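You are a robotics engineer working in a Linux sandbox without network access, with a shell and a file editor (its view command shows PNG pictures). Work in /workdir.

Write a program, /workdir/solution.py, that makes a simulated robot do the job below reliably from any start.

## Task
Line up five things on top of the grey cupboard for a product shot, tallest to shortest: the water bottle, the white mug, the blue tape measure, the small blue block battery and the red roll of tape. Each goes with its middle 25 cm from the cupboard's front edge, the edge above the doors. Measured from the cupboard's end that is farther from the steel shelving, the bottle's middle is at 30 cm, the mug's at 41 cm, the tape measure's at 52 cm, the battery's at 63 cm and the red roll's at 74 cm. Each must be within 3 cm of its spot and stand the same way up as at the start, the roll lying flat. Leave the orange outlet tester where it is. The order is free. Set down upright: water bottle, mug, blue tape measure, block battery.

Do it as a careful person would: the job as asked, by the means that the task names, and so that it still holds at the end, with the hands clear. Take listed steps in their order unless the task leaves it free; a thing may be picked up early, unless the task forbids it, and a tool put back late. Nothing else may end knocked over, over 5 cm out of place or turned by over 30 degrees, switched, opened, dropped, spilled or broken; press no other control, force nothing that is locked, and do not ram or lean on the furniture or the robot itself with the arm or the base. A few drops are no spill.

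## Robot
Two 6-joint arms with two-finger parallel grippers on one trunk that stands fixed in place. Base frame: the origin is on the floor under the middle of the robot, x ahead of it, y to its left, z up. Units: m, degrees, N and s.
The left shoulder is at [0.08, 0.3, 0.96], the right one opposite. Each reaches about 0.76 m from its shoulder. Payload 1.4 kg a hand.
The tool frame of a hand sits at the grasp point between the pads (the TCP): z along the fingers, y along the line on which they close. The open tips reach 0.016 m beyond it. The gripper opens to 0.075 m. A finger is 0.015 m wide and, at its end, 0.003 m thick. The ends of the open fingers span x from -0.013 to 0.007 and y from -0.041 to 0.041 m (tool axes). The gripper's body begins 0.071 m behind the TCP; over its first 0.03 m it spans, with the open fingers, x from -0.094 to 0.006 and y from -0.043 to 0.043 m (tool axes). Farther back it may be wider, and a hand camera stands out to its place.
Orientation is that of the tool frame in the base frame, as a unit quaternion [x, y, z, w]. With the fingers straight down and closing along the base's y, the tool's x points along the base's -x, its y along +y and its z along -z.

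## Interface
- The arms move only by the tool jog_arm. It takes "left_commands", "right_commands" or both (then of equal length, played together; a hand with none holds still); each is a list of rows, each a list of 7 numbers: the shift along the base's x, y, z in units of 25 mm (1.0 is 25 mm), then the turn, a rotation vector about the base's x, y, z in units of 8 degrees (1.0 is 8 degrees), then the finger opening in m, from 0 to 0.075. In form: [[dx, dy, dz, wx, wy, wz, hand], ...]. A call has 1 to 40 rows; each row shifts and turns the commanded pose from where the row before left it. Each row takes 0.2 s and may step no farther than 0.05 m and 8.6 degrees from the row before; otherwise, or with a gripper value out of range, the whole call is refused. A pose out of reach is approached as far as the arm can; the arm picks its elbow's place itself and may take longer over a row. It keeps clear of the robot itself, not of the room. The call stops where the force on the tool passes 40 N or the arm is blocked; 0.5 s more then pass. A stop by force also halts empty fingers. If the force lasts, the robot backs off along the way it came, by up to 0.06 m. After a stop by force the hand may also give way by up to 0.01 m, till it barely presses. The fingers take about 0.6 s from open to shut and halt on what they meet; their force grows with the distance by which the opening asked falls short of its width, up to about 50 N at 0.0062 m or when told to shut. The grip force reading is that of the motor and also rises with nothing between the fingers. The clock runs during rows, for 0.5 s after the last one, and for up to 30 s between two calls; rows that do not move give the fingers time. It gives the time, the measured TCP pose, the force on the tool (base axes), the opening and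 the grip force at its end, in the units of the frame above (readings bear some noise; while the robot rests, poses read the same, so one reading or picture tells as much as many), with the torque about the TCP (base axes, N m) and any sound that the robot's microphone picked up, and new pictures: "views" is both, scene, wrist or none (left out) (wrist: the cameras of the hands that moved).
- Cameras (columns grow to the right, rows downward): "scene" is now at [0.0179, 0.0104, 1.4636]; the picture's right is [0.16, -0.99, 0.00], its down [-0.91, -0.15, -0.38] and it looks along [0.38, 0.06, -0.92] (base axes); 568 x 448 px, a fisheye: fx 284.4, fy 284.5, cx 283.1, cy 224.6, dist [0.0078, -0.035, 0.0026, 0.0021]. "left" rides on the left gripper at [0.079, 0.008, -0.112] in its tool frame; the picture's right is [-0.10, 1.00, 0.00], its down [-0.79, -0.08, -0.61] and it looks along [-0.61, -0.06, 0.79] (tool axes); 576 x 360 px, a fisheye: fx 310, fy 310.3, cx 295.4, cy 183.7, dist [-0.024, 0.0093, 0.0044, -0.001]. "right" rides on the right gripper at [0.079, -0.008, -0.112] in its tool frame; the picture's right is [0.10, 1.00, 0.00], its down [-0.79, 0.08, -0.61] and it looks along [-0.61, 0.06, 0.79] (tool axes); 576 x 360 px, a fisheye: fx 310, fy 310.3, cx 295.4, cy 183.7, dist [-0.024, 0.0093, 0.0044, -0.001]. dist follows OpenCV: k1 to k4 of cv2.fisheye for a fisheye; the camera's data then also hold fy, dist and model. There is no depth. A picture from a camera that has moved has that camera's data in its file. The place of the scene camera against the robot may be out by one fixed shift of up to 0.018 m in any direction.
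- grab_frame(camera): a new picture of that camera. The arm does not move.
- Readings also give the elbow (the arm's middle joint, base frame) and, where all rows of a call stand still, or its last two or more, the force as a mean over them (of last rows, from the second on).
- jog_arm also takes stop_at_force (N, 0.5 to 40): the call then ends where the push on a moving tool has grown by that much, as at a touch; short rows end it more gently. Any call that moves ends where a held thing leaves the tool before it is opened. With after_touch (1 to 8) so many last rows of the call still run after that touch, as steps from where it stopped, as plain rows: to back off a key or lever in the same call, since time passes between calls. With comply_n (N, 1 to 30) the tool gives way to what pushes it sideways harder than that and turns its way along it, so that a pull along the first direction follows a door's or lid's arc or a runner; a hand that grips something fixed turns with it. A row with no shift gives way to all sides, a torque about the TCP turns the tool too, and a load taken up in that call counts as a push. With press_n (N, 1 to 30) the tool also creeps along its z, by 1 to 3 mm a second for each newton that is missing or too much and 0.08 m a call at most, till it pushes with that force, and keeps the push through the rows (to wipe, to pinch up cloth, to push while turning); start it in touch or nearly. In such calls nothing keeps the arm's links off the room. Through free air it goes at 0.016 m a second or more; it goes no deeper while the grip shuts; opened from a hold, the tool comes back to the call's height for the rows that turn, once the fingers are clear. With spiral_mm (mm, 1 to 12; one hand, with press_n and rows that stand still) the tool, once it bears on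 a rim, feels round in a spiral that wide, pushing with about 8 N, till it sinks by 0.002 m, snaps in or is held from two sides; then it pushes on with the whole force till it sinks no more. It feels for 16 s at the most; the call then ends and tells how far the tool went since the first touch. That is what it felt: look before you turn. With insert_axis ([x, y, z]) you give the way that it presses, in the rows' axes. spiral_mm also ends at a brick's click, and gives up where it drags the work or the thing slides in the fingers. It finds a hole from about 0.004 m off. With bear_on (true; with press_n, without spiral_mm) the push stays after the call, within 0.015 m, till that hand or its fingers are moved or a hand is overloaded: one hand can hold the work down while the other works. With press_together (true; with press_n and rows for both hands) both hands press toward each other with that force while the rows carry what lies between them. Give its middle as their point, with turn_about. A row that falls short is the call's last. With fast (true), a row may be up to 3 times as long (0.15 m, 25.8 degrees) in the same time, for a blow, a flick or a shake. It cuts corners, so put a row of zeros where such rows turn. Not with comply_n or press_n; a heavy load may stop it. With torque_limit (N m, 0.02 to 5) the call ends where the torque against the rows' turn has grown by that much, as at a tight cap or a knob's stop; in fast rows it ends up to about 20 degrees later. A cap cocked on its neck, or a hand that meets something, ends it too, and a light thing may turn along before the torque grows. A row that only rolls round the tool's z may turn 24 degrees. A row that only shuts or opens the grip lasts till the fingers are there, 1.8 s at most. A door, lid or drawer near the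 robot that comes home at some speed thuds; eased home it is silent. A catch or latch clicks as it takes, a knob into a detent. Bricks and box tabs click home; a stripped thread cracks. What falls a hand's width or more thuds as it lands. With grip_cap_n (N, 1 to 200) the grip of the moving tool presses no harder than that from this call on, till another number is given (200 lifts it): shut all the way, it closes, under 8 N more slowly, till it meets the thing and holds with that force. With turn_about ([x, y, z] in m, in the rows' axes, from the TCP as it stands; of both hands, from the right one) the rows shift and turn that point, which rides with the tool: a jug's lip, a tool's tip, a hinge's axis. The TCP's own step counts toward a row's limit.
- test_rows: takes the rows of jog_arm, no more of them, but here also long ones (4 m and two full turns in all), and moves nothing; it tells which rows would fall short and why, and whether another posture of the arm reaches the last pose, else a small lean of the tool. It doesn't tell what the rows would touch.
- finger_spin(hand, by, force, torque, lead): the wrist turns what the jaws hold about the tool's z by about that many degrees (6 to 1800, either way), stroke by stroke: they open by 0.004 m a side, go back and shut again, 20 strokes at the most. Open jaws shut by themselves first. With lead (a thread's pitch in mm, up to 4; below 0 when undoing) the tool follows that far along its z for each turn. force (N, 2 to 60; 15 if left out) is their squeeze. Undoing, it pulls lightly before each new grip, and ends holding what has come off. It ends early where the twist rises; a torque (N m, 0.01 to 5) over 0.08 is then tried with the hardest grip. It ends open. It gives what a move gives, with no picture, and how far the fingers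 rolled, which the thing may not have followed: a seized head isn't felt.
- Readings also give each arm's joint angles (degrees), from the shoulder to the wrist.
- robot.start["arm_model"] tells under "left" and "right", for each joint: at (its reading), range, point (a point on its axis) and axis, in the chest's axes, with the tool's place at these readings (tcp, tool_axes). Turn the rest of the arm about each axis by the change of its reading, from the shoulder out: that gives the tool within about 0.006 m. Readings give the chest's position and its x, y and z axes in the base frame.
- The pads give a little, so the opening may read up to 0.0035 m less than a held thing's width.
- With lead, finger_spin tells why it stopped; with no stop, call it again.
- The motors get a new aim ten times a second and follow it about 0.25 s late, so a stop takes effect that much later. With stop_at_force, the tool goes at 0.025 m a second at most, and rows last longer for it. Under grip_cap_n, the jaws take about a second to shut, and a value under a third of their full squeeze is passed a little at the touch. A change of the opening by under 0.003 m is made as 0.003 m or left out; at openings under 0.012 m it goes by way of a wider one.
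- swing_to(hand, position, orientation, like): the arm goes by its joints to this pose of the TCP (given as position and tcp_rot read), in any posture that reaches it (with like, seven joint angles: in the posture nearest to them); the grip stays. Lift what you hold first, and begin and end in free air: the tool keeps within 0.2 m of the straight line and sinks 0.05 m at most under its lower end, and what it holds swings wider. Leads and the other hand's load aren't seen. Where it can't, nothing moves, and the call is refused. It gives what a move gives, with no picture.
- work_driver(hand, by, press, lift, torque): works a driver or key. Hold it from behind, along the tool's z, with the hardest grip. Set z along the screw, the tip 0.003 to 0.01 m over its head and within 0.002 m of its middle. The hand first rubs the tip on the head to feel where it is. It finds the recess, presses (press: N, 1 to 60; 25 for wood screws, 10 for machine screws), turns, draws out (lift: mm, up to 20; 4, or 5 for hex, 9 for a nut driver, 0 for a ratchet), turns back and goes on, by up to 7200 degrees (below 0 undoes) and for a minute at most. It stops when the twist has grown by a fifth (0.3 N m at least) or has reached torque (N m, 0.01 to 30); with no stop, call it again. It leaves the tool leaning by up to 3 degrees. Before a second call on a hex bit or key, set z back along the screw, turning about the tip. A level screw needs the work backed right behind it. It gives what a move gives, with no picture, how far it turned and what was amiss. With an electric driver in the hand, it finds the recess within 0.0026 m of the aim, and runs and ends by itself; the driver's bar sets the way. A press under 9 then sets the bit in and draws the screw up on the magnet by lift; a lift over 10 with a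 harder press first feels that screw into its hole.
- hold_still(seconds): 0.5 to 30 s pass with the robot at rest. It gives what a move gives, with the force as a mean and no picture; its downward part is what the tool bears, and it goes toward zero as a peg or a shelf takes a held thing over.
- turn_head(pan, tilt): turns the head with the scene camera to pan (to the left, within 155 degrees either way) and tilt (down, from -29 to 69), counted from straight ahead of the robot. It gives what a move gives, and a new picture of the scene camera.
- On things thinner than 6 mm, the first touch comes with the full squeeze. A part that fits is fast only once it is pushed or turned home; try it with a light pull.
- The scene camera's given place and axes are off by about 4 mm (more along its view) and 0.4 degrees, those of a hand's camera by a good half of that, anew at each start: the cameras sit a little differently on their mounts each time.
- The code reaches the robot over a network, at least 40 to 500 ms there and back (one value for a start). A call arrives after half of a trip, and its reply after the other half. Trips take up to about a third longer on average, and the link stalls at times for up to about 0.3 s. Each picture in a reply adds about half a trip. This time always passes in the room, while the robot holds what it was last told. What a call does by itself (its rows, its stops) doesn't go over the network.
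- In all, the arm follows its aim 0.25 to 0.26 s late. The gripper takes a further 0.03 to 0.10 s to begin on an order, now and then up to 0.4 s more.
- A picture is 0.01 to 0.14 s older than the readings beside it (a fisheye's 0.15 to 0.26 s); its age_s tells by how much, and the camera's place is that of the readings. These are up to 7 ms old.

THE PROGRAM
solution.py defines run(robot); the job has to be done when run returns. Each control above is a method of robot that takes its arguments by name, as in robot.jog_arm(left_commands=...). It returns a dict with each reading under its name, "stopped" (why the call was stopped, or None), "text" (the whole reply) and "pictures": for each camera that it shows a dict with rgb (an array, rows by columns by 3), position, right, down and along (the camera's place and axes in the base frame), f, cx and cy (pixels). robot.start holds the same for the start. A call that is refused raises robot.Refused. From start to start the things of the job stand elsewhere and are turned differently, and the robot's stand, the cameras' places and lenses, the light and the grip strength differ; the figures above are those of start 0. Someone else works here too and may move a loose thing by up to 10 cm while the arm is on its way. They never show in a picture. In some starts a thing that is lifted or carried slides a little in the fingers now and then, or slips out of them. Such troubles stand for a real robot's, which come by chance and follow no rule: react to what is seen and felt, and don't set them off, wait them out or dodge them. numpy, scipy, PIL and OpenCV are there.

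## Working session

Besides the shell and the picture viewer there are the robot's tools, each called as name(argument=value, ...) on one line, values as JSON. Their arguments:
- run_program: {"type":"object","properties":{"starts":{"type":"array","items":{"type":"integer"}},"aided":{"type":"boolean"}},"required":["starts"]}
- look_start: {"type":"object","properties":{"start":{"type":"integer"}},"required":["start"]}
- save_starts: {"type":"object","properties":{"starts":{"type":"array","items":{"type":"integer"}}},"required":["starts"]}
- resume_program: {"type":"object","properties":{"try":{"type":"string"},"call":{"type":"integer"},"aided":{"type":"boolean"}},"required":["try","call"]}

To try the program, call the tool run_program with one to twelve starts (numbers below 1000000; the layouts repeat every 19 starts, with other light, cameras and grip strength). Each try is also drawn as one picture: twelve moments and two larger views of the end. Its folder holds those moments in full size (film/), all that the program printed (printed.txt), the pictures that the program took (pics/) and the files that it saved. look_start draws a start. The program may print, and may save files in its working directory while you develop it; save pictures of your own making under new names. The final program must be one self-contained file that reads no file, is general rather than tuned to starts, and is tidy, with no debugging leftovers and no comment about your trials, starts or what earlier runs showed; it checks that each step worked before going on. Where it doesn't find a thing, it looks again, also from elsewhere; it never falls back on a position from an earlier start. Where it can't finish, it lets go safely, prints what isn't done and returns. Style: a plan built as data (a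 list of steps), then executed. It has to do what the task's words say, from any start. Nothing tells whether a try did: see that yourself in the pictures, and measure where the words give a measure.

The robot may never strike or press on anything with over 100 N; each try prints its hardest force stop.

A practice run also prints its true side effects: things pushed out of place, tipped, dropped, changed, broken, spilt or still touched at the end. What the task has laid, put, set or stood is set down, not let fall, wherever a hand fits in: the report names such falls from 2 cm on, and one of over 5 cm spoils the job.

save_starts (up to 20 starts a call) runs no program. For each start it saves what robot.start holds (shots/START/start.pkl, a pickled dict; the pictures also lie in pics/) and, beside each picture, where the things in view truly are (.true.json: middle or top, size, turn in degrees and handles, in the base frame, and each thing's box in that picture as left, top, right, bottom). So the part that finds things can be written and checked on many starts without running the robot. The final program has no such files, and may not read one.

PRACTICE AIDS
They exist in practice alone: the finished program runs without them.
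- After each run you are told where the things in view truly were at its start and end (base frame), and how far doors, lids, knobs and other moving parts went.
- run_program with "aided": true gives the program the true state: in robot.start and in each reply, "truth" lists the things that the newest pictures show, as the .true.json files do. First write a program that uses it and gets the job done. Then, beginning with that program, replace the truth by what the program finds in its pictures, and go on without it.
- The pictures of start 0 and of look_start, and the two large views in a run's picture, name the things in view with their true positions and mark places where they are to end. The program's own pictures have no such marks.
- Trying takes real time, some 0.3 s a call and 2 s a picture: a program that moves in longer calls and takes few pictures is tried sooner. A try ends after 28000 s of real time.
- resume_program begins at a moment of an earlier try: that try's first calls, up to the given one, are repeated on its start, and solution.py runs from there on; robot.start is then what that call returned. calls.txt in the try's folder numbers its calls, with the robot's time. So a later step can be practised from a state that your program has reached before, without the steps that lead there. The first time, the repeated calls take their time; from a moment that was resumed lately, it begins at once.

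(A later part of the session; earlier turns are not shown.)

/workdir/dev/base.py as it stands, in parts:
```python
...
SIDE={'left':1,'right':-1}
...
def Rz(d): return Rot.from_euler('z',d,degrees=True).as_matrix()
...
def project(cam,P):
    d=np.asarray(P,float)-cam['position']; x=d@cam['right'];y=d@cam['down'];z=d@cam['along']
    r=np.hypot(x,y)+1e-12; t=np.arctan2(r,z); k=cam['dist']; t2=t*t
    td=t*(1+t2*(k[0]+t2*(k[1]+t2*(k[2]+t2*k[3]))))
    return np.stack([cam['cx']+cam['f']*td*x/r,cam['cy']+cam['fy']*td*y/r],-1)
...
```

```bash
cd /workdir/runs/004_start0; sed -e 's/ q \[.*\] slack/ sl/' -e 's/ None$//' -e 's/  */ /g' printed.txt | grep -v "^park\|^far\|^up" | cut -c1-150 | head -150
```

```text
pre left t 15.8 cmd [ 0.4519 -0.0098 1.075 ] [-38.3 0. -0. ] err [-2.3 1. -6.3] [ 0.2 1.2 -0.2] F [-4.3, 2.1, -0.9] w 0.075 0.1 sl 0.229
pre+ left t 16.8 cmd [ 0.4543 -0.0108 1.0813] [-38.3 0. -0. ] err [-1.7 -0.4 -1.4] [ 0.4 0. -0.2] F [-5.4, 3.5, -1.4] w 0.075 0.0 sl 0.223
pre+ left t 17.8 cmd [ 0.4536 -0.0094 1.0764] [-38.3 0. -0. ] err [ 0.1 -0.9 4.6] [ 0.2 -0.3 -0.2] F [0.8, -0.5, 3.6] w 0.075 0.1 sl 0.227
grasp left t 19.6 cmd [ 0.499 -0.047 1.075] [-38.3 0. -0. ] err [-2.5 0.6 0.9] [ 0.1 -0.2 -0.2] F [-5.3, 3.1, -0.7] w 0.075 0.1 sl 0.177
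grasp+ left t 20.6 cmd [ 0.5015 -0.0476 1.0741] [-38.3 0. -0. ] err [-2.5 1.1 0.9] [ 0.3 -0. -0.3] F [-5.1, 3.6, -1.0] w 0.075 0.0 sl 0.176
grasp+ left t 21.5 cmd [ 0.5015 -0.0481 1.0741] [-38.3 0. -0. ] err [-2.3 1.4 1. ] [ 0.2 -0.1 -0.2] F [-3.4, 2.3, -0.1] w 0.075 0.2 sl 0.175
 TRUE ([0.499, -0.047, 0.986], -160.0, 0)
shut left t 23.4 cmd [ 0.5015 -0.0481 1.0741] [-38.3 0. -0. ] err [-0.6 2.1 2.1] [ 0.2 -0.2 0.1] F [-2.4, 1.0, -0.4] w 0.0301 50.4 sl 0.175
 TRUE ([0.496, -0.051, 0.987], -160.0, 3)
lift left t 24.7 cmd [ 0.499 -0.047 1.1 ] [-38.3 0. -0. ] err [ 1.8 1.2 -22.1] [0.3 2.4 0.1] F [-1.1, 0.9, -6.1] w 0.0301 50.4 sl 0.165
lift+ left t 25.7 cmd [ 0.4972 -0.0482 1.1221] [-38.3 0. -0. ] err [ 1.1 2.6 -41.8] [0.2 6. 0.2] F [1.6, -0.3, -6.7] w 0.0301 50.1 sl 0.153
 TRUE ([0.489, -0.047, 0.988], -161.0, 5)
carry left t 29.9 cmd [0.717 0. 1.1 ] [-24.5 0. 0. ] err [ -6.2 -4.2 -23.1] [-0.6 3.9 -0.5] F [-5.6, 2.0, -2.5] w 0.0301 50.4 sl 0.019
carry+ left t 30.8 cmd [0.7232 0.0042 1.1231] [-24.5 0. 0. ] err [ -4.6 -3.4 -62.2] [-0.3 8.9 -0.6] F [6.4, -2.6, -3.0] w 0.0301 50.6 sl 0.006
 TRUE ([0.706, 0.003, 0.988], -148.0, 5)
down left t 32.1 cmd [0.7232 0.0042 1.1181] [-24.5 0. 0. ] err [ -2.3 -3.9 -35.9] [-0.2 5. -0.4] F [5.2, -3.5, 0.0] w 0.0301 49.5 sl 0.008
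down left t 33.1 cmd [0.7232 0.0042 1.1131] [-24.5 0. 0. ] err [ -3.1 -3.7 -31.2] [-0.3 4.5 -0.5] F [8.0, -2.6, 0.5] w 0.0301 49.7 sl 0.010
down left t 34.0 cmd [0.7232 0.0042 1.1081] [-24.5 0. 0. ] err [ -3.3 -3.4 -27.1] [-0.2 4. -0.5] F [7.8, -4.4, 1.4] w 0.0301 49.7 sl 0.012
 TRUE ([0.709, 0.002, 0.988], -148.0, 4)
down left t 35.1 cmd [0.7232 0.0042 1.1031] [-24.5 0. 0. ] err [ -2.9 -3.4 -23. ] [-0.2 3.3 -0.5] F [6.0, -2.7, 1.0] w 0.0301 50.1 sl 0.014
down left t 36.1 cmd [0.7232 0.0042 1.0981] [-24.5 0. 0. ] err [ -2.7 -3.3 -18.6] [-0.2 2.8 -0.5] F [4.0, -3.9, 1.6] w 0.0301 50.2 sl 0.016
down left t 37.0 cmd [0.7232 0.0042 1.0931] [-24.5 0. 0. ] err [ -2.7 -3.4 -13.8] [-0.1 2.3 -0.5] F [7.8, -3.4, 2.3] w 0.0301 49.9 sl 0.018
 TRUE ([0.712, 0.001, 0.987], -148.0, 3)
down left t 38.1 cmd [0.7232 0.0042 1.0881] [-24.5 0. 0. ] err [ -2.1 -3.3 -10. ] [-0.3 1.5 -0.5] F [4.9, -1.8, 2.7] w 0.0301 49.6 sl 0.020
down left t 39.1 cmd [0.7232 0.0042 1.0831] [-24.5 0. 0. ] err [-1.9 -3.3 -5.2] [-0.2 1. -0.5] F [4.2, -2.0, 1.7] w 0.0301 50.1 sl 0.021
down left t 40.0 cmd [0.7232 0.0042 1.0781] [-24.5 0. 0. ] err [-2. -3.4 -0.8] [-0.2 -0. -0.4] F [5.2, -3.7, 1.9] w 0.0301 49.8 sl 0.023
 TRUE ([0.712, 0.001, 0.987], -148.0, 3)
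down left t 41.2 cmd [0.7232 0.0042 1.0731] [-24.5 0. 0. ] err [-2.1 -3.7 4.2] [-0.4 -0.5 -0.4] F [10.3, -5.2, 3.6] w 0.0301 50.4 sl 0.025
down left t 42.2 cmd [0.7232 0.0042 1.0681] [-24.5 0. 0. ] err [-2. -3.3 8.7] [-0.4 -0.8 -0.4] F [3.8, -2.7, 3.7] w 0.0301 49.9 sl 0.026
down left t 43.1 cmd [0.7232 0.0042 1.0631] [-24.5 0. 0. ] err [-1.9 -3.3 13.2] [-0.4 -1.7 -0.4] F [2.8, -1.6, 2.5] w 0.0301 50.2 sl 0.028
 TRUE ([0.712, 0.001, 0.987], -148.0, 3)
open left t 44.4 cmd [0.7232 0.0042 1.0631] [-24.5 0. 0. ] err [-2.3 -2.8 6.8] [-0.3 -0.6 -0.2] F [-3.0, 1.6, 0.0] w 0.0747 0.1 sl 0.028
 TRUE ([0.71, 0.005, 0.987], -148.0, 0)
off left t 46.3 cmd [0.6624 0.0249 1.075 ] [-24.5 0. 0. ] err [ 2.3 -0.5 -7.2] [ 0. 0.5 -0.1] F [6.9, -2.3, 0.8] w 0.0747 0.1 sl 0.084
 TRUE ([0.71, 0.006, 0.986], -148.0, 0)
pre right t 56.6 cmd [ 0.519 -0.1879 1. ] [18. 30. 0.] err [-3.5 -2.4 -2.6] [-0. 0.7 -0.3] F [-4.5, -1.7, 0.2] w 0.036 0.1 sl 0.184
pre+ right t 57.6 cmd [ 0.5224 -0.1854 1.0026] [18. 30. 0.] err [-1.2 -2.3 -0. ] [ 0.2 -0.2 -0.2] F [-2.6, -2.0, -1.1] w 0.036 0.1 sl 0.179
pre+ right t 58.5 cmd [ 0.5202 -0.1856 1. ] [18. 30. 0.] err [ 0.9 -1.1 3. ] [ 0. -0.1 -0.3] F [-0.4, -0.1, 1.7] w 0.036 0.0 sl 0.182
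over right t 60.2 cmd [ 0.557 -0.1755 1. ] [18. 30. 0.] err [-0.4 -1.8 2. ] [ 0.1 -0.5 -0.3] F [-5.2, -1.0, -0.7] w 0.036 0.0 sl 0.151
grasp right t 61.5 cmd [ 0.557 -0.1755 0.965 ] [18. 30. 0.] err [ 2.1 -1.2 10.2] [ 0.2 -1.2 -0.3] F [0.1, -0.6, 3.0] w 0.036 0.0 sl 0.169
grasp+ right t 62.5 cmd [ 0.5549 -0.1744 0.9548] [18. 30. 0.] err [ 6. 0.2 18.8] [ 0. -2.8 -0.3] F [1.8, -0.2, 3.5] w 0.036 0.2 sl 0.175
grasp+ right t 63.5 cmd [ 0.551 -0.1757 0.9462] [18. 30. 0.] err [11.5 2.2 27.1] [-0. -4.5 -0.3] F [1.7, -0.8, 5.3] w 0.036 0.1 sl 0.182
 TRUE ([0.569, -0.141, 0.927], 0.0, 0)
shut right t 64.8 cmd [ 0.551 -0.1757 0.9462] [18. 30. 0.] err [11.8 3.5 27.8] [ 0.3 -4.8 -0.2] F [1.3, 0.3, 5.7] w 0.0124 49.5 sl 0.182
 TRUE ([0.568, -0.143, 0.93], 4.0, 3)
lift right t 66.3 cmd [ 0.557 -0.1755 0.99 ] [18. 30. 0.] err [ -2.6 -2.9 -12.7] [-0.2 1.9 -0.4] F [-3.8, -1.6, -3.9] w 0.0077 50.0 sl 0.156
lift+ right t 67.3 cmd [ 0.5596 -0.1727 1.0027] [18. 30. 0.] err [-10.3 -6.1 -23.9] [-0.3 4.5 -0.4] F [-3.4, -0.6, -3.9] w 0.0077 50.0 sl 0.147
 TRUE ([0.557, -0.15, 0.93], -8.0, 3)
carry right t 70.6 cmd [ 0.7111 -0.1447 0.99 ] [16.4 30. 0. ] err [ -5.1 -3.8 -11.8] [-0.1 2.3 -0.8] F [-16.4, -3.2, -4.8] w 0.0077 49.7 sl 0.016
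carry+ right t 71.5 cmd [ 0.7161 -0.1409 1.0018] [16.4 30. 0. ] err [ -3.7 -4.5 -10.8] [-0.2 2. -0.8] F [-14.4, -3.1, -4.1] w 0.0077 50.2 sl 0.006
 TRUE ([0.718, -0.12, 0.929], -9.0, 3)
down right t 72.8 cmd [ 0.7161 -0.1409 0.9968] [16.4 30. 0. ] err [ -2.8 -4.4 -16.3] [-0.4 2.6 -0.7] F [15.2, 2.3, 2.7] w 0.0077 50.2 sl 0.008
down right t 73.8 cmd [ 0.7161 -0.1409 0.9918] [16.4 30. 0. ] err [ -2.9 -4.1 -12.3] [-0.5 2.3 -0.6] F [-0.8, 0.0, 0.0] w 0.0077 50.2 sl 0.010
down right t 74.7 cmd [ 0.7161 -0.1409 0.9868] [16.4 30. 0. ] err [-0.2 -3.5 -6.9] [-0.5 1.3 -0.7] F [10.8, 2.6, 3.9] w 0.0077 49.7 sl 0.012
 TRUE ([0.727, -0.118, 0.93], -9.0, 4)
down right t 75.8 cmd [ 0.7161 -0.1409 0.9818] [16.4 30. 0. ] err [-0.9 -3.7 -2.1] [-0.6 0.9 -0.7] F [8.9, 2.2, 4.0] w 0.0077 49.9 sl 0.014
down right t 76.8 cmd [ 0.7161 -0.1409 0.9768] [16.4 30. 0. ] err [-1.2 -3.8 2.6] [-0.6 0.6 -0.7] F [7.1, 0.9, 4.1] w 0.0077 49.8 sl 0.015
down right t 77.8 cmd [ 0.7161 -0.1409 0.9718] [16.4 30. 0. ] err [ 1.4 -2.9 7.7] [-0.5 -0.5 -0.6] F [7.8, 1.0, 4.6] w 0.0077 50.3 sl 0.017
 TRUE ([0.731, -0.117, 0.931], -9.0, 6)
down right t 78.8 cmd [ 0.7161 -0.1409 0.9668] [16.4 30. 0. ] err [ 3.2 -2.3 12.7] [-0.6 -1.3 -0.5] F [1.7, -0.5, 3.0] w 0.0077 50.0 sl 0.019
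down right t 79.8 cmd [ 0.7161 -0.1409 0.9618] [16.4 30. 0. ] err [ 2.7 -2.3 17.9] [-0.5 -1.8 -0.5] F [7.1, 0.0, 6.7] w 0.0077 50.0 sl 0.020
down right t 80.8 cmd [ 0.7161 -0.1409 0.9568] [16.4 30. 0. ] err [ 4.1 -1.7 22.4] [-0.5 -2.5 -0.4] F [1.3, -0.6, 5.7] w 0.0077 50.1 sl 0.022
 TRUE ([0.735, -0.116, 0.933], -9.0, 7)
down right t 81.9 cmd [ 0.7161 -0.1409 0.9518] [16.4 30. 0. ] err [ 6.9 -0.6 27.7] [-0.5 -3.5 -0.4] F [4.4, -0.1, 6.5] w 0.0077 49.5 sl 0.024
down right t 83.0 cmd [ 0.7161 -0.1409 0.9468] [16.4 30. 0. ] err [ 8.3 -0.5 33.2] [-0.3 -4.6 -0.2] F [11.3, 2.0, 6.5] w 0.0077 50.2 sl 0.025
open right t 84.2 cmd [ 0.7161 -0.1409 0.9468] [16.4 30. 0. ] err [ 9.6 -0.1 33.1] [-0.3 -5.1 -0.1] F [0.3, -0.5, 3.1] w 0.0357 0.1 sl 0.025
 TRUE ([0.743, -0.116, 0.928], -22.0, 0)
off right t 87.2 cmd [ 0.6727 -0.156 1. ] [16.4 30. 0. ] err [ 5.3 1.8 -0.7] [ 0.1 -0.7 0.4] F [6.2, 1.3, 0.7] w 0.0357 0.5 sl 0.049
 TRUE ([0.729, -0.132, 0.927], -39.0, 0)
pre right t 96.7 cmd [ 0.4644 -0.4149 0.952 ] [-40. 38. -0.] err [2.9 0.7 4.6] [-0. -0.6 0.5] F [-0.6, 1.4, 1.9] w 0.0747 0.1 sl 0.206
pre+ right t 97.6 cmd [ 0.4615 -0.4157 0.9474] [-40. 38. -0.] err [3.2 1. 3.1] [-0.3 -0.3 0.2] F [1.1, 1.0, 0.1] w 0.0747 0.0 sl 0.211
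pre+ right t 98.6 cmd [ 0.4612 -0.4159 0.9489] [-40. 38. -0.] err [3.4 1.2 1.6] [-0.3 -0.3 0.2] F [1.6, 1.0, 0.9] w 0.0747 0.1 sl 0.210
grasp right t 100.6 cmd [ 0.5027 -0.4471 0.912 ] [-40. 38. -0.] err [-2. 3.5 -0.6] [-0.4 0.3 -0.2] F [-5.2, 0.9, 0.8] w 0.0747 0.1 sl 0.189
grasp+ right t 101.6 cmd [ 0.5047 -0.4505 0.9126] [-40. 38. -0.] err [-1.2 2.5 -0.4] [-0.3 0.1 -0. ] F [-4.0, 2.7, 0.5] w 0.0747 0.0 sl 0.187
grasp+ right t 102.6 cmd [ 0.5039 -0.4496 0.9124] [-40. 38. -0.] err [ 0.2 1.4 -0. ] [-0.3 0.1 -0. ] F [-1.6, 1.3, 0.5] w 0.0747 0.1 sl 0.188
 TRUE ([0.505, -0.449, 0.904], 43.0, 0)
shut right t 104.1 cmd [ 0.5039 -0.4496 0.9124] [-40. 38. -0.] err [ 0.2 1.3 -0.1] [-0.1 0.1 -0. ] F [-3.4, 1.5, -0.9] w 0.026 50.0 sl 0.188
 TRUE ([0.506, -0.445, 0.904], 49.0, 1)
lift right t 105.4 cmd [ 0.5027 -0.4471 0.937 ] [-40. 38. -0.] err [ -0.8 1.7 -12.5] [-0.7 1.7 -1.2] F [-0.4, 0.2, -3.6] w 0.026 50.4 sl 0.178
lift+ right t 106.3 cmd [ 0.5035 -0.4487 0.9495] [-40. 38. -0.] err [ -0. 1.5 -10.9] [-0.7 1.3 -0.9] F [-0.7, 0.0, -3.8] w 0.026 49.4 sl 0.171
 TRUE ([0.505, -0.445, 0.93], 49.0, 1)
via right t 109.0 cmd [ 0.517 -0.3397 0.937 ] [-5. 38. 0.] err [-0.5 -2.1 -7.4] [-0.6 1.2 0.2] F [1.5, -1.5, -1.3] w 0.0257 49.6 sl 0.197
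carry right t 112.7 cmd [ 0.714 -0.3299 0.937 ] [-2.6 38. -0. ] err [-0.7 -2.5 -1.7] [-0.4 0.1 0.2] F [-17.4, 1.7, -3.8] w 0.0257 50.2 sl 0.018
carry+ right t 113.7 cmd [ 0.7147 -0.3273 0.9387] [-2.6 38. -0. ] err [-0.3 -1.9 -0. ] [-0.2 0.2 0.2] F [-10.5, 0.5, -3.0] w 0.0257 49.4 sl 0.016
 TRUE ([0.715, -0.333, 0.927], 85.0, 5)
down right t 114.9 cmd [ 0.7147 -0.3273 0.9337] [-2.6 38. -0. ] err [ 1. -1.8 4. ] [-0.2 -0.1 0.2] F [1.7, -0.9, 1.7] w 0.0257 49.7 sl 0.018
down right t 115.9 cmd [ 0.7147 -0.3273 0.9287] [-2.6 38. -0. ] err [-0.8 -1.6 -1.1] [-0.2 0.6 0.1] F [-2.5, -0.8, 0.4] w 0.0257 49.7 sl 0.020
down right t 116.9 cmd [ 0.7147 -0.3273 0.9237] [-2.6 38. -0. ] err [ 0.1 -1.5 -0.3] [-0.2 0.5 0.1] F [2.5, 0.4, 1.9] w 0.0257 49.5 sl 0.021
 TRUE ([0.715, -0.333, 0.912], 85.0, 4)
down right t 117.9 cmd [ 0.7147 -0.3273 0.9187] [-2.6 38. -0. ] err [ 0.5 -1.9 -1. ] [-0.2 0.5 0.1] F [-5.2, 1.0, 0.1] w 0.0257 50.0 sl 0.023
down right t 118.9 cmd [ 0.7147 -0.3273 0.9137] [-2.6 38. -0. ] err [ 3.8 -2. 3.4] [-0.2 -0.5 0.2] F [4.0, -0.4, 1.9] w 0.0257 49.9 sl 0.024
down right t 119.8 cmd [ 0.7147 -0.3273 0.9087] [-2.6 38. -0. ] err [ 7.8 -1.9 8.4] [-0.1 -1.6 0.1] F [8.0, -0.6, 2.4] w 0.0257 50.1 sl 0.025
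 TRUE ([0.723, -0.333, 0.906], 85.0, 6)
down right t 121.0 cmd [ 0.7147 -0.3273 0.9037] [-2.6 38. -0. ] err [11. -1.8 13.6] [-0.1 -2.7 0.2] F [8.6, -0.3, 3.7] w 0.0257 50.5 sl 0.027
down right t 121.9 cmd [ 0.7147 -0.3273 0.8987] [-2.6 38. -0. ] err [12.9 -2.1 18.5] [-0.2 -3.6 0.1] F [8.4, -0.6, 3.9] w 0.0257 49.5 sl 0.028
down right t 122.9 cmd [ 0.7147 -0.3273 0.8937] [-2.6 38. -0. ] err [13.7 -2.2 23. ] [-0.2 -4.1 0.2] F [2.7, 0.3, 3.7] w 0.0257 49.8 sl 0.029
 TRUE ([0.729, -0.333, 0.906], 85.0, 8)
open right t 124.4 cmd [ 0.7147 -0.3273 0.8937] [-2.6 38. -0. ] err [ 8.7 1.3 13.5] [ 0.3 -2.7 0. ] F [-3.2, -0.6, 1.3] w 0.075 0.0 sl 0.029
 TRUE ([0.731, -0.332, 0.904], 86.0, 0)
off right t 126.5 cmd [ 0.6641 -0.3276 0.952 ] [-2.6 38. -0. ] err [ 4.3 3.1 -7.4] [ 0.3 0.2 -0. ] F [6.9, -0.3, -1.8] w 0.075 0.1 sl 0.059
 TRUE ([0.731, -0.332, 0.904], 86.0, 0)
pre right t 135.8 cmd [ 0.531 -0.414 0.965] [ 0. 35. 0.] err [-0.7 0.5 3.5] [-0.2 -0.2 -0.3] F [-0.4, -0.4, 1.6] w 0.075 0.0 sl 0.168
pre+ right t 136.7 cmd [ 0.5317 -0.4145 0.9615] [ 0. 35. 0.] err [1. 0.9 4.6] [-0.3 -0.4 -0.4] F [-0.4, -1.0, 2.5] w 0.075 0.0 sl 0.169
pre+ right t 137.7 cmd [ 0.53 -0.4149 0.9604] [ 0. 35. 0.] err [1.4 1.2 3. ] [-0.2 -0.2 -0.3] F [0.6, -0.3, 1.2] w 0.075 0.0 sl 0.171
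grasp right t 139.7 cmd [ 0.581 -0.414 0.925] [ 0. 35. 0.] err [-2.1 0.7 -2.3] [-0.1 0.5 -0.1] F [-6.0, 1.5, 0.2] w 0.075 0.0 sl 0.143
grasp+ right t 140.7 cmd [ 0.5831 -0.4147 0.9273] [ 0. 35. 0.] err [ 0.3 -0. 0.6] [-0.2 -0.2 -0.3] F [-4.4, 1.1, -0.9] w 0.075 0.0 sl 0.140
grasp+ right t 141.7 cmd [ 0.5807 -0.414 0.9244] [ 0. 35. 0.] err [ 2.5 -0.6 2.9] [-0.2 -0.3 -0.3] F [4.0, -1.7, 0.7] w 0.075 0.0 sl 0.144
 TRUE ([0.586, -0.414, 0.913], 0.0, 1)
shut right t 143.2 cmd [ 0.5807 -0.414 0.9244] [ 0. 35. 0.] err [ 2.6 -1. 2.8] [-0.4 -0.3 -0.6] F [-0.2, -0.4, 1.7] w 0.0319 50.0 sl 0.144
 TRUE ([0.586, -0.414, 0.914], -2.0, 4)
lift right t 144.6 cmd [ 0.581 -0.414 0.96 ] [ 0. 35. 0.] err [ -7.3 2.4 -28.9] [0.5 3.9 0.9] F [0.0, -0.1, -4.7] w 0.0319 49.9 sl 0.129
lift+ right t 145.6 cmd [ 0.5883 -0.4164 0.9889] [ 0. 35. 0.] err [ -7.8 3. -27.8] [0.6 4.2 1. ] F [-2.6, -0.1, -5.5] w 0.0319 50.2 sl 0.108
 TRUE ([0.583, -0.413, 0.947], -2.0, 7)
via right t 149.0 cmd [ 0.575 -0.2505 0.96 ] [ 5.5 35. 0. ] err [ -9. -1.8 -25.1] [-0.4 4.7 -0.5] F [4.8, -0.1, -2.3] w 0.0319 50.2 sl 0.147
carry right t 151.9 cmd [ 0.712 -0.2206 0.96 ] [ 6.9 35. 0. ] err [ -6.7 -4. -21.7] [-0.5 3.7 -0.3] F [-17.6, -2.9, -5.7] w 0.0319 50.0 sl 0.020
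carry+ right t 152.8 cmd [ 0.7188 -0.2166 0.9817] [ 6.9 35. 0. ] err [ -5. -3.7 -11.9] [-0.2 2.3 -0.3] F [-7.0, -1.1, -3.5] w 0.0319 50.1 sl 0.005
 TRUE ([0.71, -0.226, 0.938], 5.0, 6)
down right t 154.1 cmd [ 0.7188 -0.2166 0.9767] [ 6.9 35. 0. ] err [ -7. -2.8 -31.6] [-0.2 4.8 -0.3] F [11.2, 0.8, -2.0] w 0.0319 50.4 sl 0.007
down right t 155.3 cmd [ 0.7188 -0.2166 0.9717] [ 6.9 35. 0. ] err [ -7.1 -2.7 -35.5] [-0.1 5.2 -0.3] F [18.2, 0.5, -1.1] w 0.0319 49.9 sl 0.009
down right t 156.4 cmd [ 0.7188 -0.2166 0.9667] [ 6.9 35. 0. ] err [ -6.1 -1.8 -32.5] [-0.2 4.7 -0.5] F [17.5, 1.1, -0.2] w 0.0319 49.3 sl 0.010
 TRUE ([0.715, -0.224, 0.917], 5.0, 6)
down right t 157.5 cmd [ 0.7188 -0.2166 0.9617] [ 6.9 35. 0. ] err [ -3.5 -1.6 -28.7] [-0.2 3.8 -0.4] F [14.4, 1.2, 0.5] w 0.0319 49.9 sl 0.012
down right t 158.5 cmd [ 0.7188 -0.2166 0.9567] [ 6.9 35. 0. ] err [ -2.5 -1.2 -24.2] [-0.2 3.2 -0.4] F [13.0, 1.1, 1.0] w 0.0319 50.5 sl 0.014
down right t 159.5 cmd [ 0.7188 -0.2166 0.9517] [ 6.9 35. 0. ] err [ -1.6 -1. -19.8] [-0.1 2.7 -0.3] F [11.0, 1.2, -0.5] w 0.0319 49.6 sl 0.016
 TRUE ([0.72, -0.223, 0.916], 5.0, 5)
down right t 160.6 cmd [ 0.7188 -0.2166 0.9467] [ 6.9 35. 0. ] err [ -0.2 -1.4 -15.1] [-0.1 1.9 -0.4] F [13.6, 1.1, 1.4] w 0.0319 49.6 sl 0.017
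down right t 161.7 cmd [ 0.7188 -0.2166 0.9417] [ 6.9 35. 0. ] err [ 0.9 -1. -11.5] [-0.2 1.2 -0.4] F [-2.9, -1.3, -1.6] w 0.0319 49.7 sl 0.019
down right t 162.7 cmd [ 0.7188 -0.2166 0.9367] [ 6.9 35. 0. ] err [ 2.3 -0.7 -6.6] [-0.3 0.7 -0.4] F [5.6, 0.5, 0.2] w 0.0319 50.1 sl 0.020
 TRUE ([0.725, -0.222, 0.915], 5.0, 4)
down right t 163.8 cmd [ 0.7188 -0.2166 0.9317] [ 6.9 35. 0. ] err [ 6. 0.1 -2.3] [-0.3 -0.5 -0.5] F [10.8, 1.0, 1.8] w 0.0319 50.1 sl 0.022
down right t 164.8 cmd [ 0.7188 -0.2166 0.9267] [ 6.9 35. 0. ] err [6.5 0.1 2.3] [-0.2 -0.8 -0.4] F [11.2, 1.8, 2.7] w 0.0319 49.7 sl 0.023
down right t 165.8 cmd [ 0.7188 -0.2166 0.9217] [ 6.9 35. 0. ] err [ 7.5 -0.1 7.3] [-0.2 -1.5 -0.4] F [10.6, 0.0, 3.4] w 0.0319 49.7 sl 0.025
 TRUE ([0.731, -0.222, 0.915], 5.0, 3)
open right t 167.6 cmd [ 0.7188 -0.2166 0.9217] [ 6.9 35. 0. ] err [ 2.2 -0.5 0.6] [-0.3 0.1 -0.4] F [-5.3, -1.0, -0.9] w 0.075 0.0 sl 0.025
 TRUE ([0.73, -0.22, 0.913], 4.0, 1)
off right t 169.5 cmd [ 0.6624 -0.2266 0.965 ] [ 6.9 35. 0. ] err [ 1. 2.4 -9.8] [-0.4 1.3 -0.5] F [11.4, 2.0, 1.3] w 0.075 0.2 sl 0.064
 TRUE ([0.73, -0.22, 0.913], 4.0, 1)
pre right t 179.4 cmd [ 0.4623 -0.2578 0.939 ] [ 6. 40. 0.] err [1.7 0.4 2. ] [-0.1 -0.3 0.1] F [-1.8, 0.1, 1.7] w 0.075 0.0 sl 0.233
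pre+ right t 180.4 cmd [ 0.4606 -0.2583 0.937 ] [ 6. 40. 0.] err [2.4 0.8 2.1] [-0.1 -0.1 0.1] F [0.1, 0.5, 2.3] w 0.075 0.1 sl 0.235
pre+ right t 181.4 cmd [ 0.4599 -0.2586 0.9369] [ 6. 40. 0.] err [3.1 0.7 2.1] [-0.3 -0.1 -0. ] F [0.1, 0.2, 1.8] w 0.075 0.0 sl 0.236
grasp right t 183.5 cmd [ 0.512 -0.2526 0.899 ] [ 6. 40. 0.] err [-10.1 -1.5 7.2] [-0.3 0.2 0. ] F [0.9, 0.9, 0.7] w 0.075 0.0 sl 0.210 stopped in row
grasp+ right t 184.5 cmd [ 0.5222 -0.2512 0.8918] [ 6. 40. 0.] err [-13.9 -1.8 13. ] [-0.5 -0.3 -0.1] F [-7.2, -1.3, 3.3] w 0.075 0.0 sl 0.203
grasp+ right t 185.5 cmd [ 0.5259 -0.2508 0.886 ] [ 6. 40. 0.] err [-13.7 -2.3 18.3] [-0.8 -0.6 -0.3] F [-8.9, -0.9, 5.8] w 0.075 0.1 sl 0.202
 TRUE ([0.511, -0.222, 0.889], 6.0, 0)
shut right t 186.9 cmd [ 0.5259 -0.2508 0.886 ] [ 6. 40. 0.] err [-6.1 -4.3 18.6] [-1.5 -2. -1. ] F [-3.7, -1.7, 3.0] w 0.0189 49.6 sl 0.202
 TRUE ([0.521, -0.237, 0.89], -3.0, 1)
lift right t 188.4 cmd [ 0.512 -0.2526 0.924 ] [ 6. 40. 0.] err [-13.8 -3.6 -3.7] [-1. 1.4 -0.8] F [2.7, -0.6, -2.2] w 0.0186 49.6 sl 0.199
lift+ right t 189.4 cmd [ 0.5259 -0.2491 0.9277] [ 6. 40. 0.] err [-11. -3.1 8.6] [-0.6 -0.3 -0.6] F [-4.5, -1.2, -1.0] w 0.0186 49.5 sl 0.184
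 TRUE ([0.516, -0.234, 0.922], -2.0, 1)
via right t 192.8 cmd [ 0.5742 -0.4187 0.924 ] [-13. 40. -0.] err [-14.1 3.3 6.4] [ 0.2 0.2 -0. ] F [-7.3, 1.3, -1.9] w 0.0149 50.1 sl 0.133
```

View /workdir/runs/004_start0/film.png

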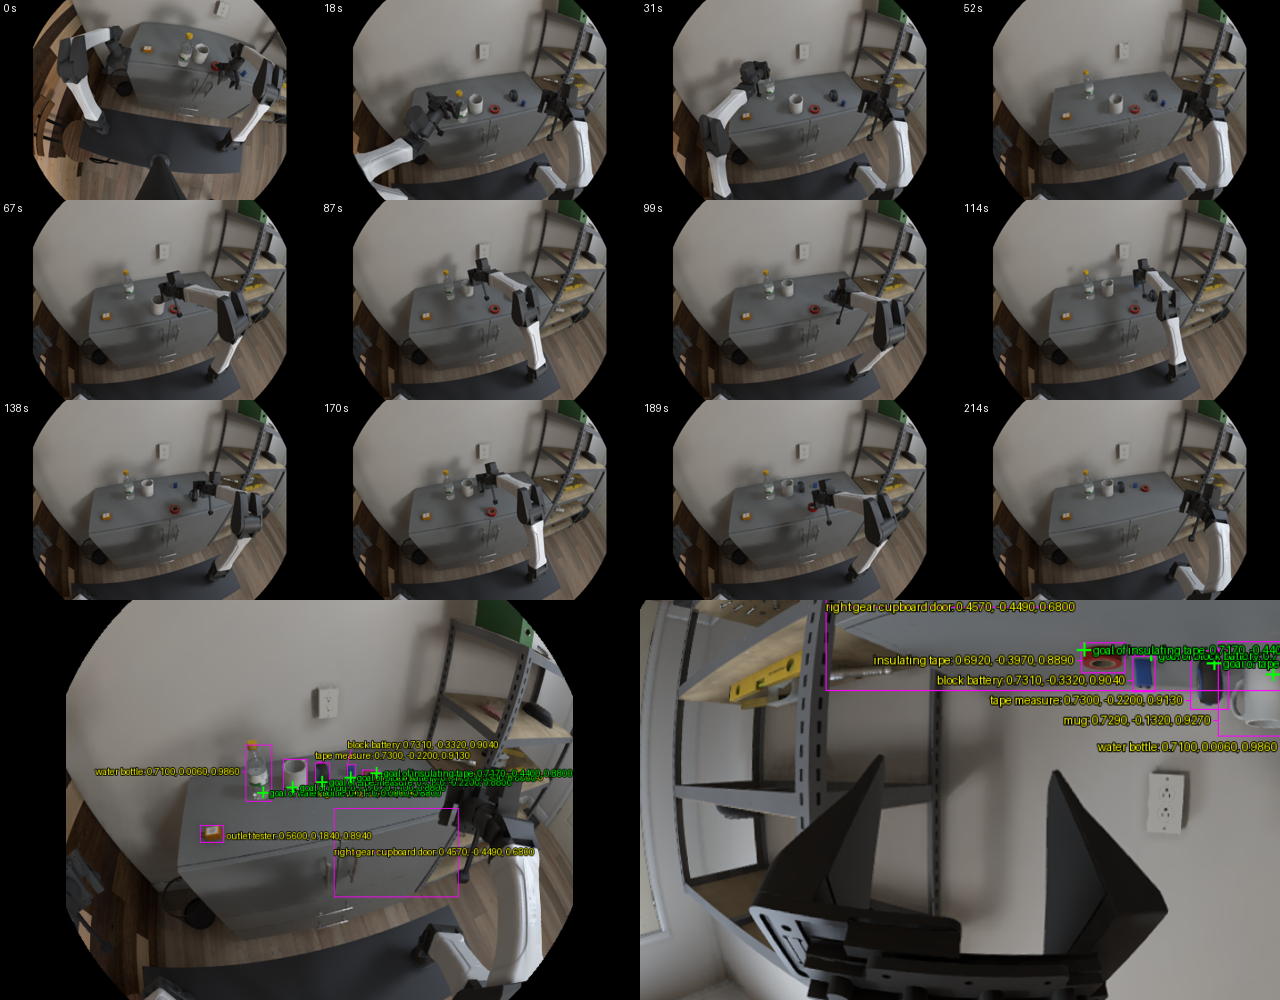

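```bash
cd /workdir/dev; grep -n "stopped" ../runs/004_start0/printed.txt; cat > sheet.py <<'EOF'
import sys
from base import *
def sheet(ims,cols,out,labels=None):
    h,w=ims[0].shape[:2]; rows=-(-len(ims)//cols); W=np.zeros((rows*h,cols*w,3),np.uint8)
    for k,im in enumerate(ims):
        im=np.ascontiguousarray(im)
        if labels: cv2.putText(im,str(labels[k]),(4,16),0,0.5,(255,255,0),1,cv2.LINE_AA)
        W[k//cols*h:k//cols*h+h,k%cols*w:k%cols*w+w]=im
    cv2.imwrite(out,W[...,::-1])
def gam(im,g=0.7): return (255*(im/255)**g).astype(np.uint8)
EOF
cat > t.py <<'EOF'
from sheet import *
log=pickle.load(open('../runs/004_start0/log.pkl','rb'))
ims=[];lab=[]
for i,(t,r) in enumerate(log):
    if t in('pre+','grasp+','shut','carry+'):
        for h in SIDE:
            c=r['pictures'].get(h)
            if c is not None:
                ims.append(cv2.resize(gam(c['rgb'][::-1,::-1]),None,fx=.8,fy=.8,interpolation=cv2.INTER_AREA));lab.append(f'{i} {t}')
sheet(ims,4,'../pics/z.png',lab)
EOF
python3 t.py
```

```text
159:grasp right t 183.5 cmd [ 0.512  -0.2526  0.899 ] [ 6. 40.  0.] err [-10.1  -1.5   7.2] [-0.3  0.2  0. ] F [0.9, 0.9, 0.7] w 0.075 0.0 q [6.0, 10.8, 0.0, 122.6, -3.4, 90.2, 0.2] slack 0.210 stopped in row 5 (right hand): the force on the tool passed its limit at 40 N (the readings are from after the stop); the commanded pose is now the measured one
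```

View /workdir/pics/z.png

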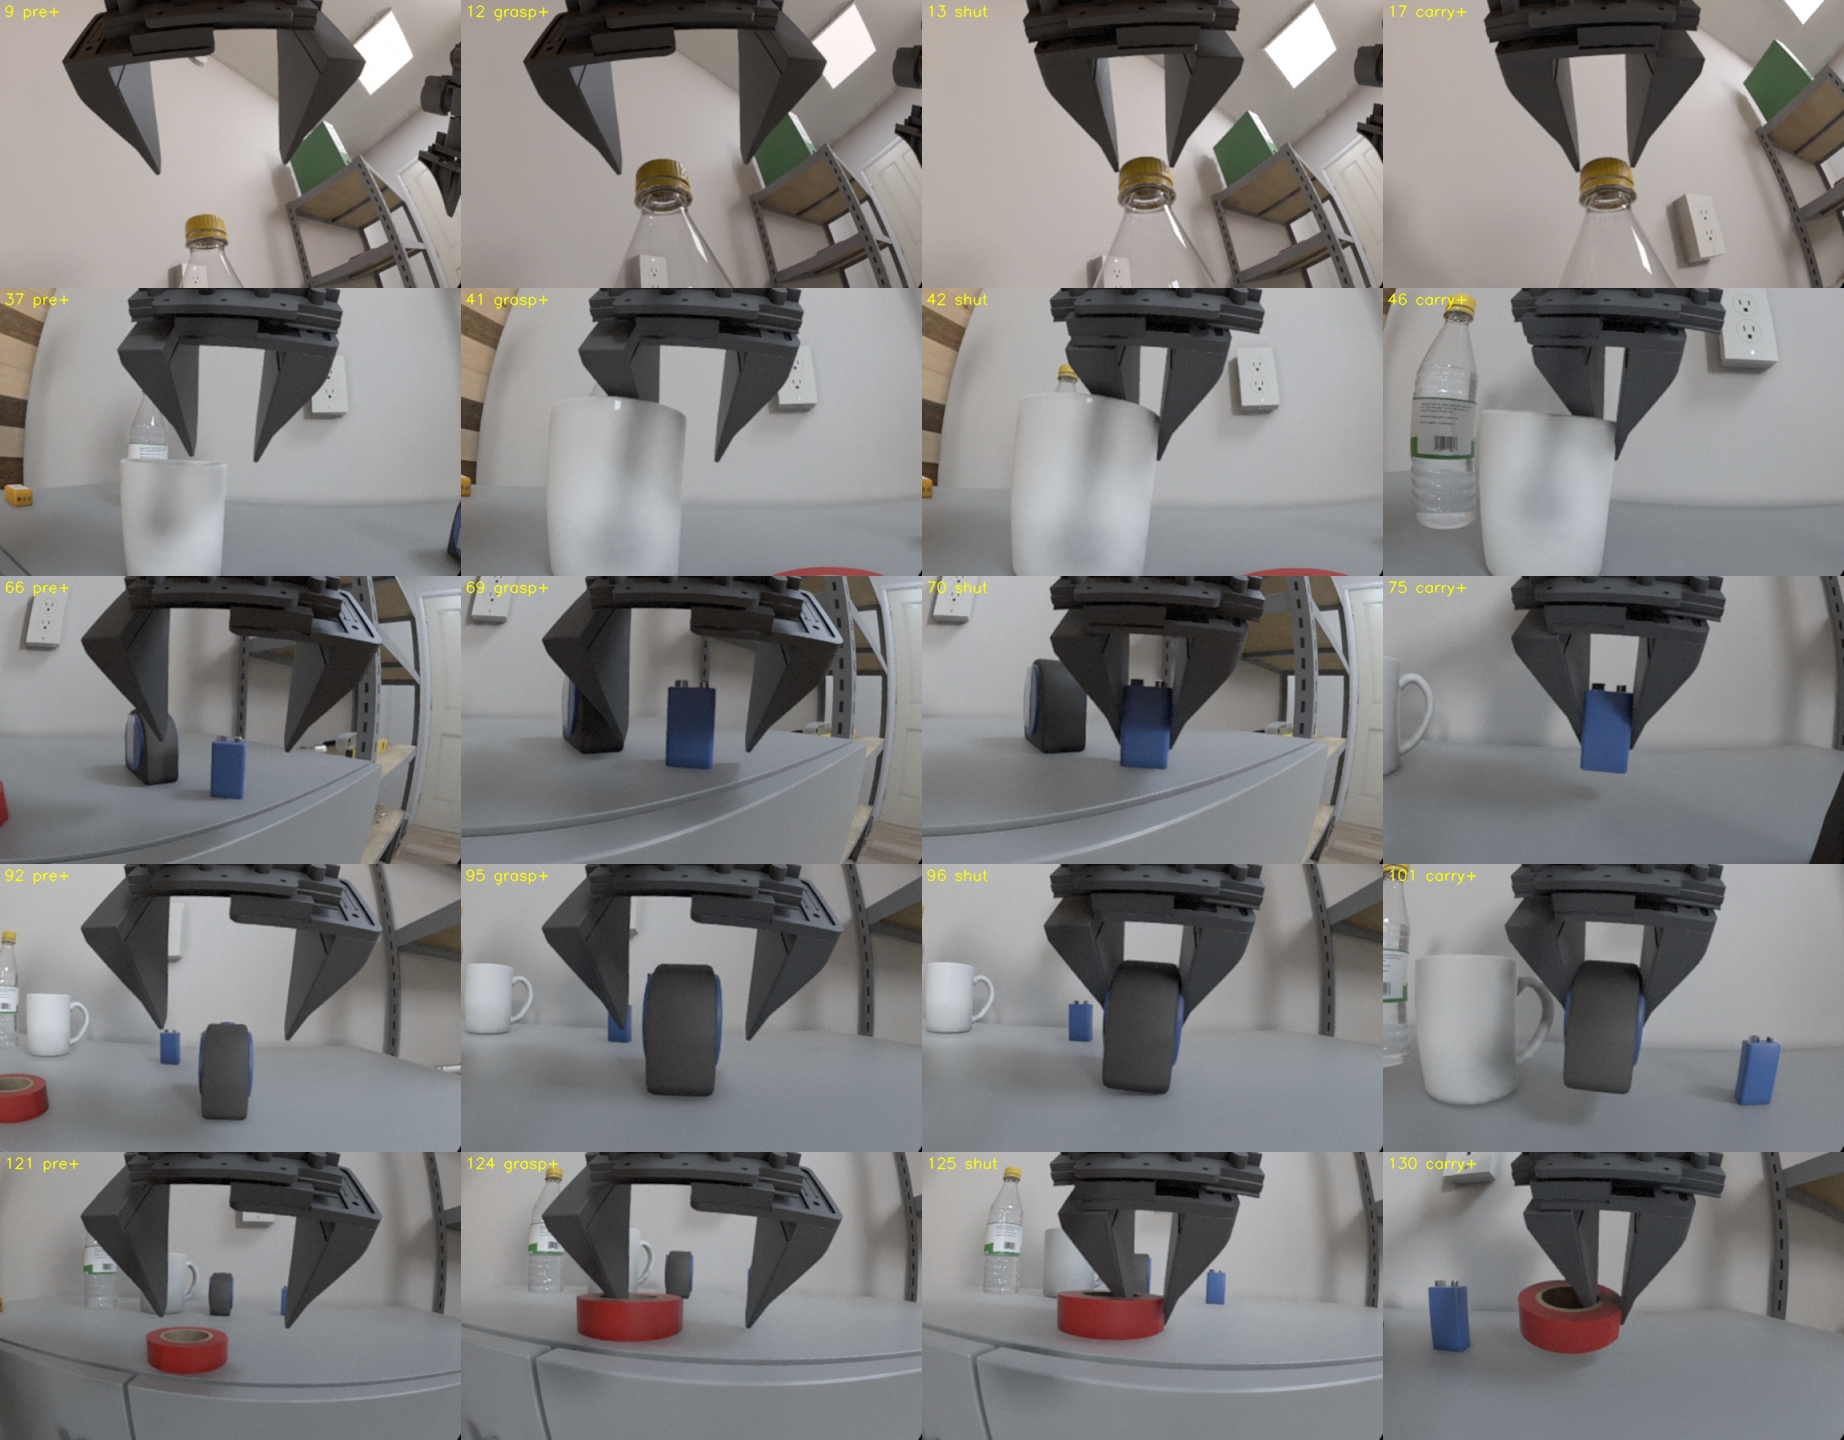

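```bash
cd /workdir/dev; cat > ov.py <<'EOF'
from sheet import *
def ring(r,z,n=24): a=np.arange(n)*2*np.pi/n; return np.c_[r*np.cos(a),r*np.sin(a),np.full(n,z)]
def box(a,b,z0,z1): return np.array([[x*a/2,y*b/2,z] for x in(-1,1) for y in(-1,1) for z in(z0,z1)])
PARTS={'water bottle':[np.r_[ring(.016,.2),ring(.016,.216)],np.r_[ring(.032,0),ring(.032,.14)]],
 'mug':[np.r_[ring(.039,0),ring(.039,.095)]-[0.019,0,0]],'tape measure':[box(.072,.032,0,.067)],'block battery':[box(.026,.018,0,.045)],
 'insulating tape':[np.r_[ring(.031,0),ring(.031,.019)]],'outlet tester':[box(.036,.071,0,.028)]}
def overlay(c,truth,s=1,g=0.7):
    im=cv2.resize(gam(c['rgb'],g),None,fx=s,fy=s,interpolation=cv2.INTER_CUBIC)
    px=lambda P:(((project(c,P)+.5)*s-.5)*16).astype(np.int32)
    for t in truth.values():
        if t['name'] in PARTS:
            for P in PARTS[t['name']]:
                Q=P@Rz(t['yaw']).T+[*t['centre'][:2],0.88]
                if ((Q-c['position'])@c['along']).min()<0.01: continue
                cv2.polylines(im,[cv2.convexHull(px(Q))],True,(0,255,0),1,cv2.LINE_AA,4)
        if 'top' in t:
            y=t['top'][1]; u=np.linspace(0,1,60)[:,None]
            for a,b in [((.467,y+.5),(.467,y-.5)),((.897,y+.5),(.897,y-.5)),((.467,y+.5),(.897,y+.5)),((.467,y-.5),(.897,y-.5))]:
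                P=np.array([*a,.88])*(1-u)+np.array([*b,.88])*u; P=P[(P-c['position'])@c['along']>0.01]
                if len(P)>1: cv2.polylines(im,[px(P)],False,(255,0,255),1,cv2.LINE_AA,4)
    return im
def truths(log):
    T={};out=[]
    for t,r in log:
        T={**T,**{x['name']:x for x in r.get('truth',[])}};out.append(T)
    return out
EOF
cat > t.py <<'EOF'
from ov import *
log=pickle.load(open('../runs/004_start0/log.pkl','rb'));T=truths(log)
last=None
for i,(t,r) in enumerate(log):
    c=T[i]['insulating tape']['centre']
    if c!=last and i<125: print(i,t,c,r['right_position'])
    last=c
ims=[];lab=[]
for i in (9,37,46,66,75,92,101,121,130):
    r=log[i][1]
    for h in SIDE:
        c=r['pictures'].get(h)
        if c is not None: ims.append(overlay(c,T[i])[::-1,::-1]);lab.append(f'{i}')
sheet(ims,3,'../pics/z.png',lab)
im=overlay(log[5][1]['pictures']['scene'],T[5],4)[170*4:340*4,90*4:460*4];cv2.imwrite('../pics/z2.png',im[...,::-1])
EOF
python3 t.py
```

```text
0 start [0.518, -0.252, 0.889] [0.398, -0.3007, 0.8845]
99 via [0.502, -0.226, 0.889] [0.566, -0.2523, 0.9349]
122 grasp [0.503, -0.226, 0.889] [0.5019, -0.2541, 0.9062]
123 grasp+ [0.507, -0.224, 0.889] [0.5083, -0.253, 0.9048]
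124 grasp+ [0.511, -0.222, 0.889] [0.5122, -0.2531, 0.9043]
```

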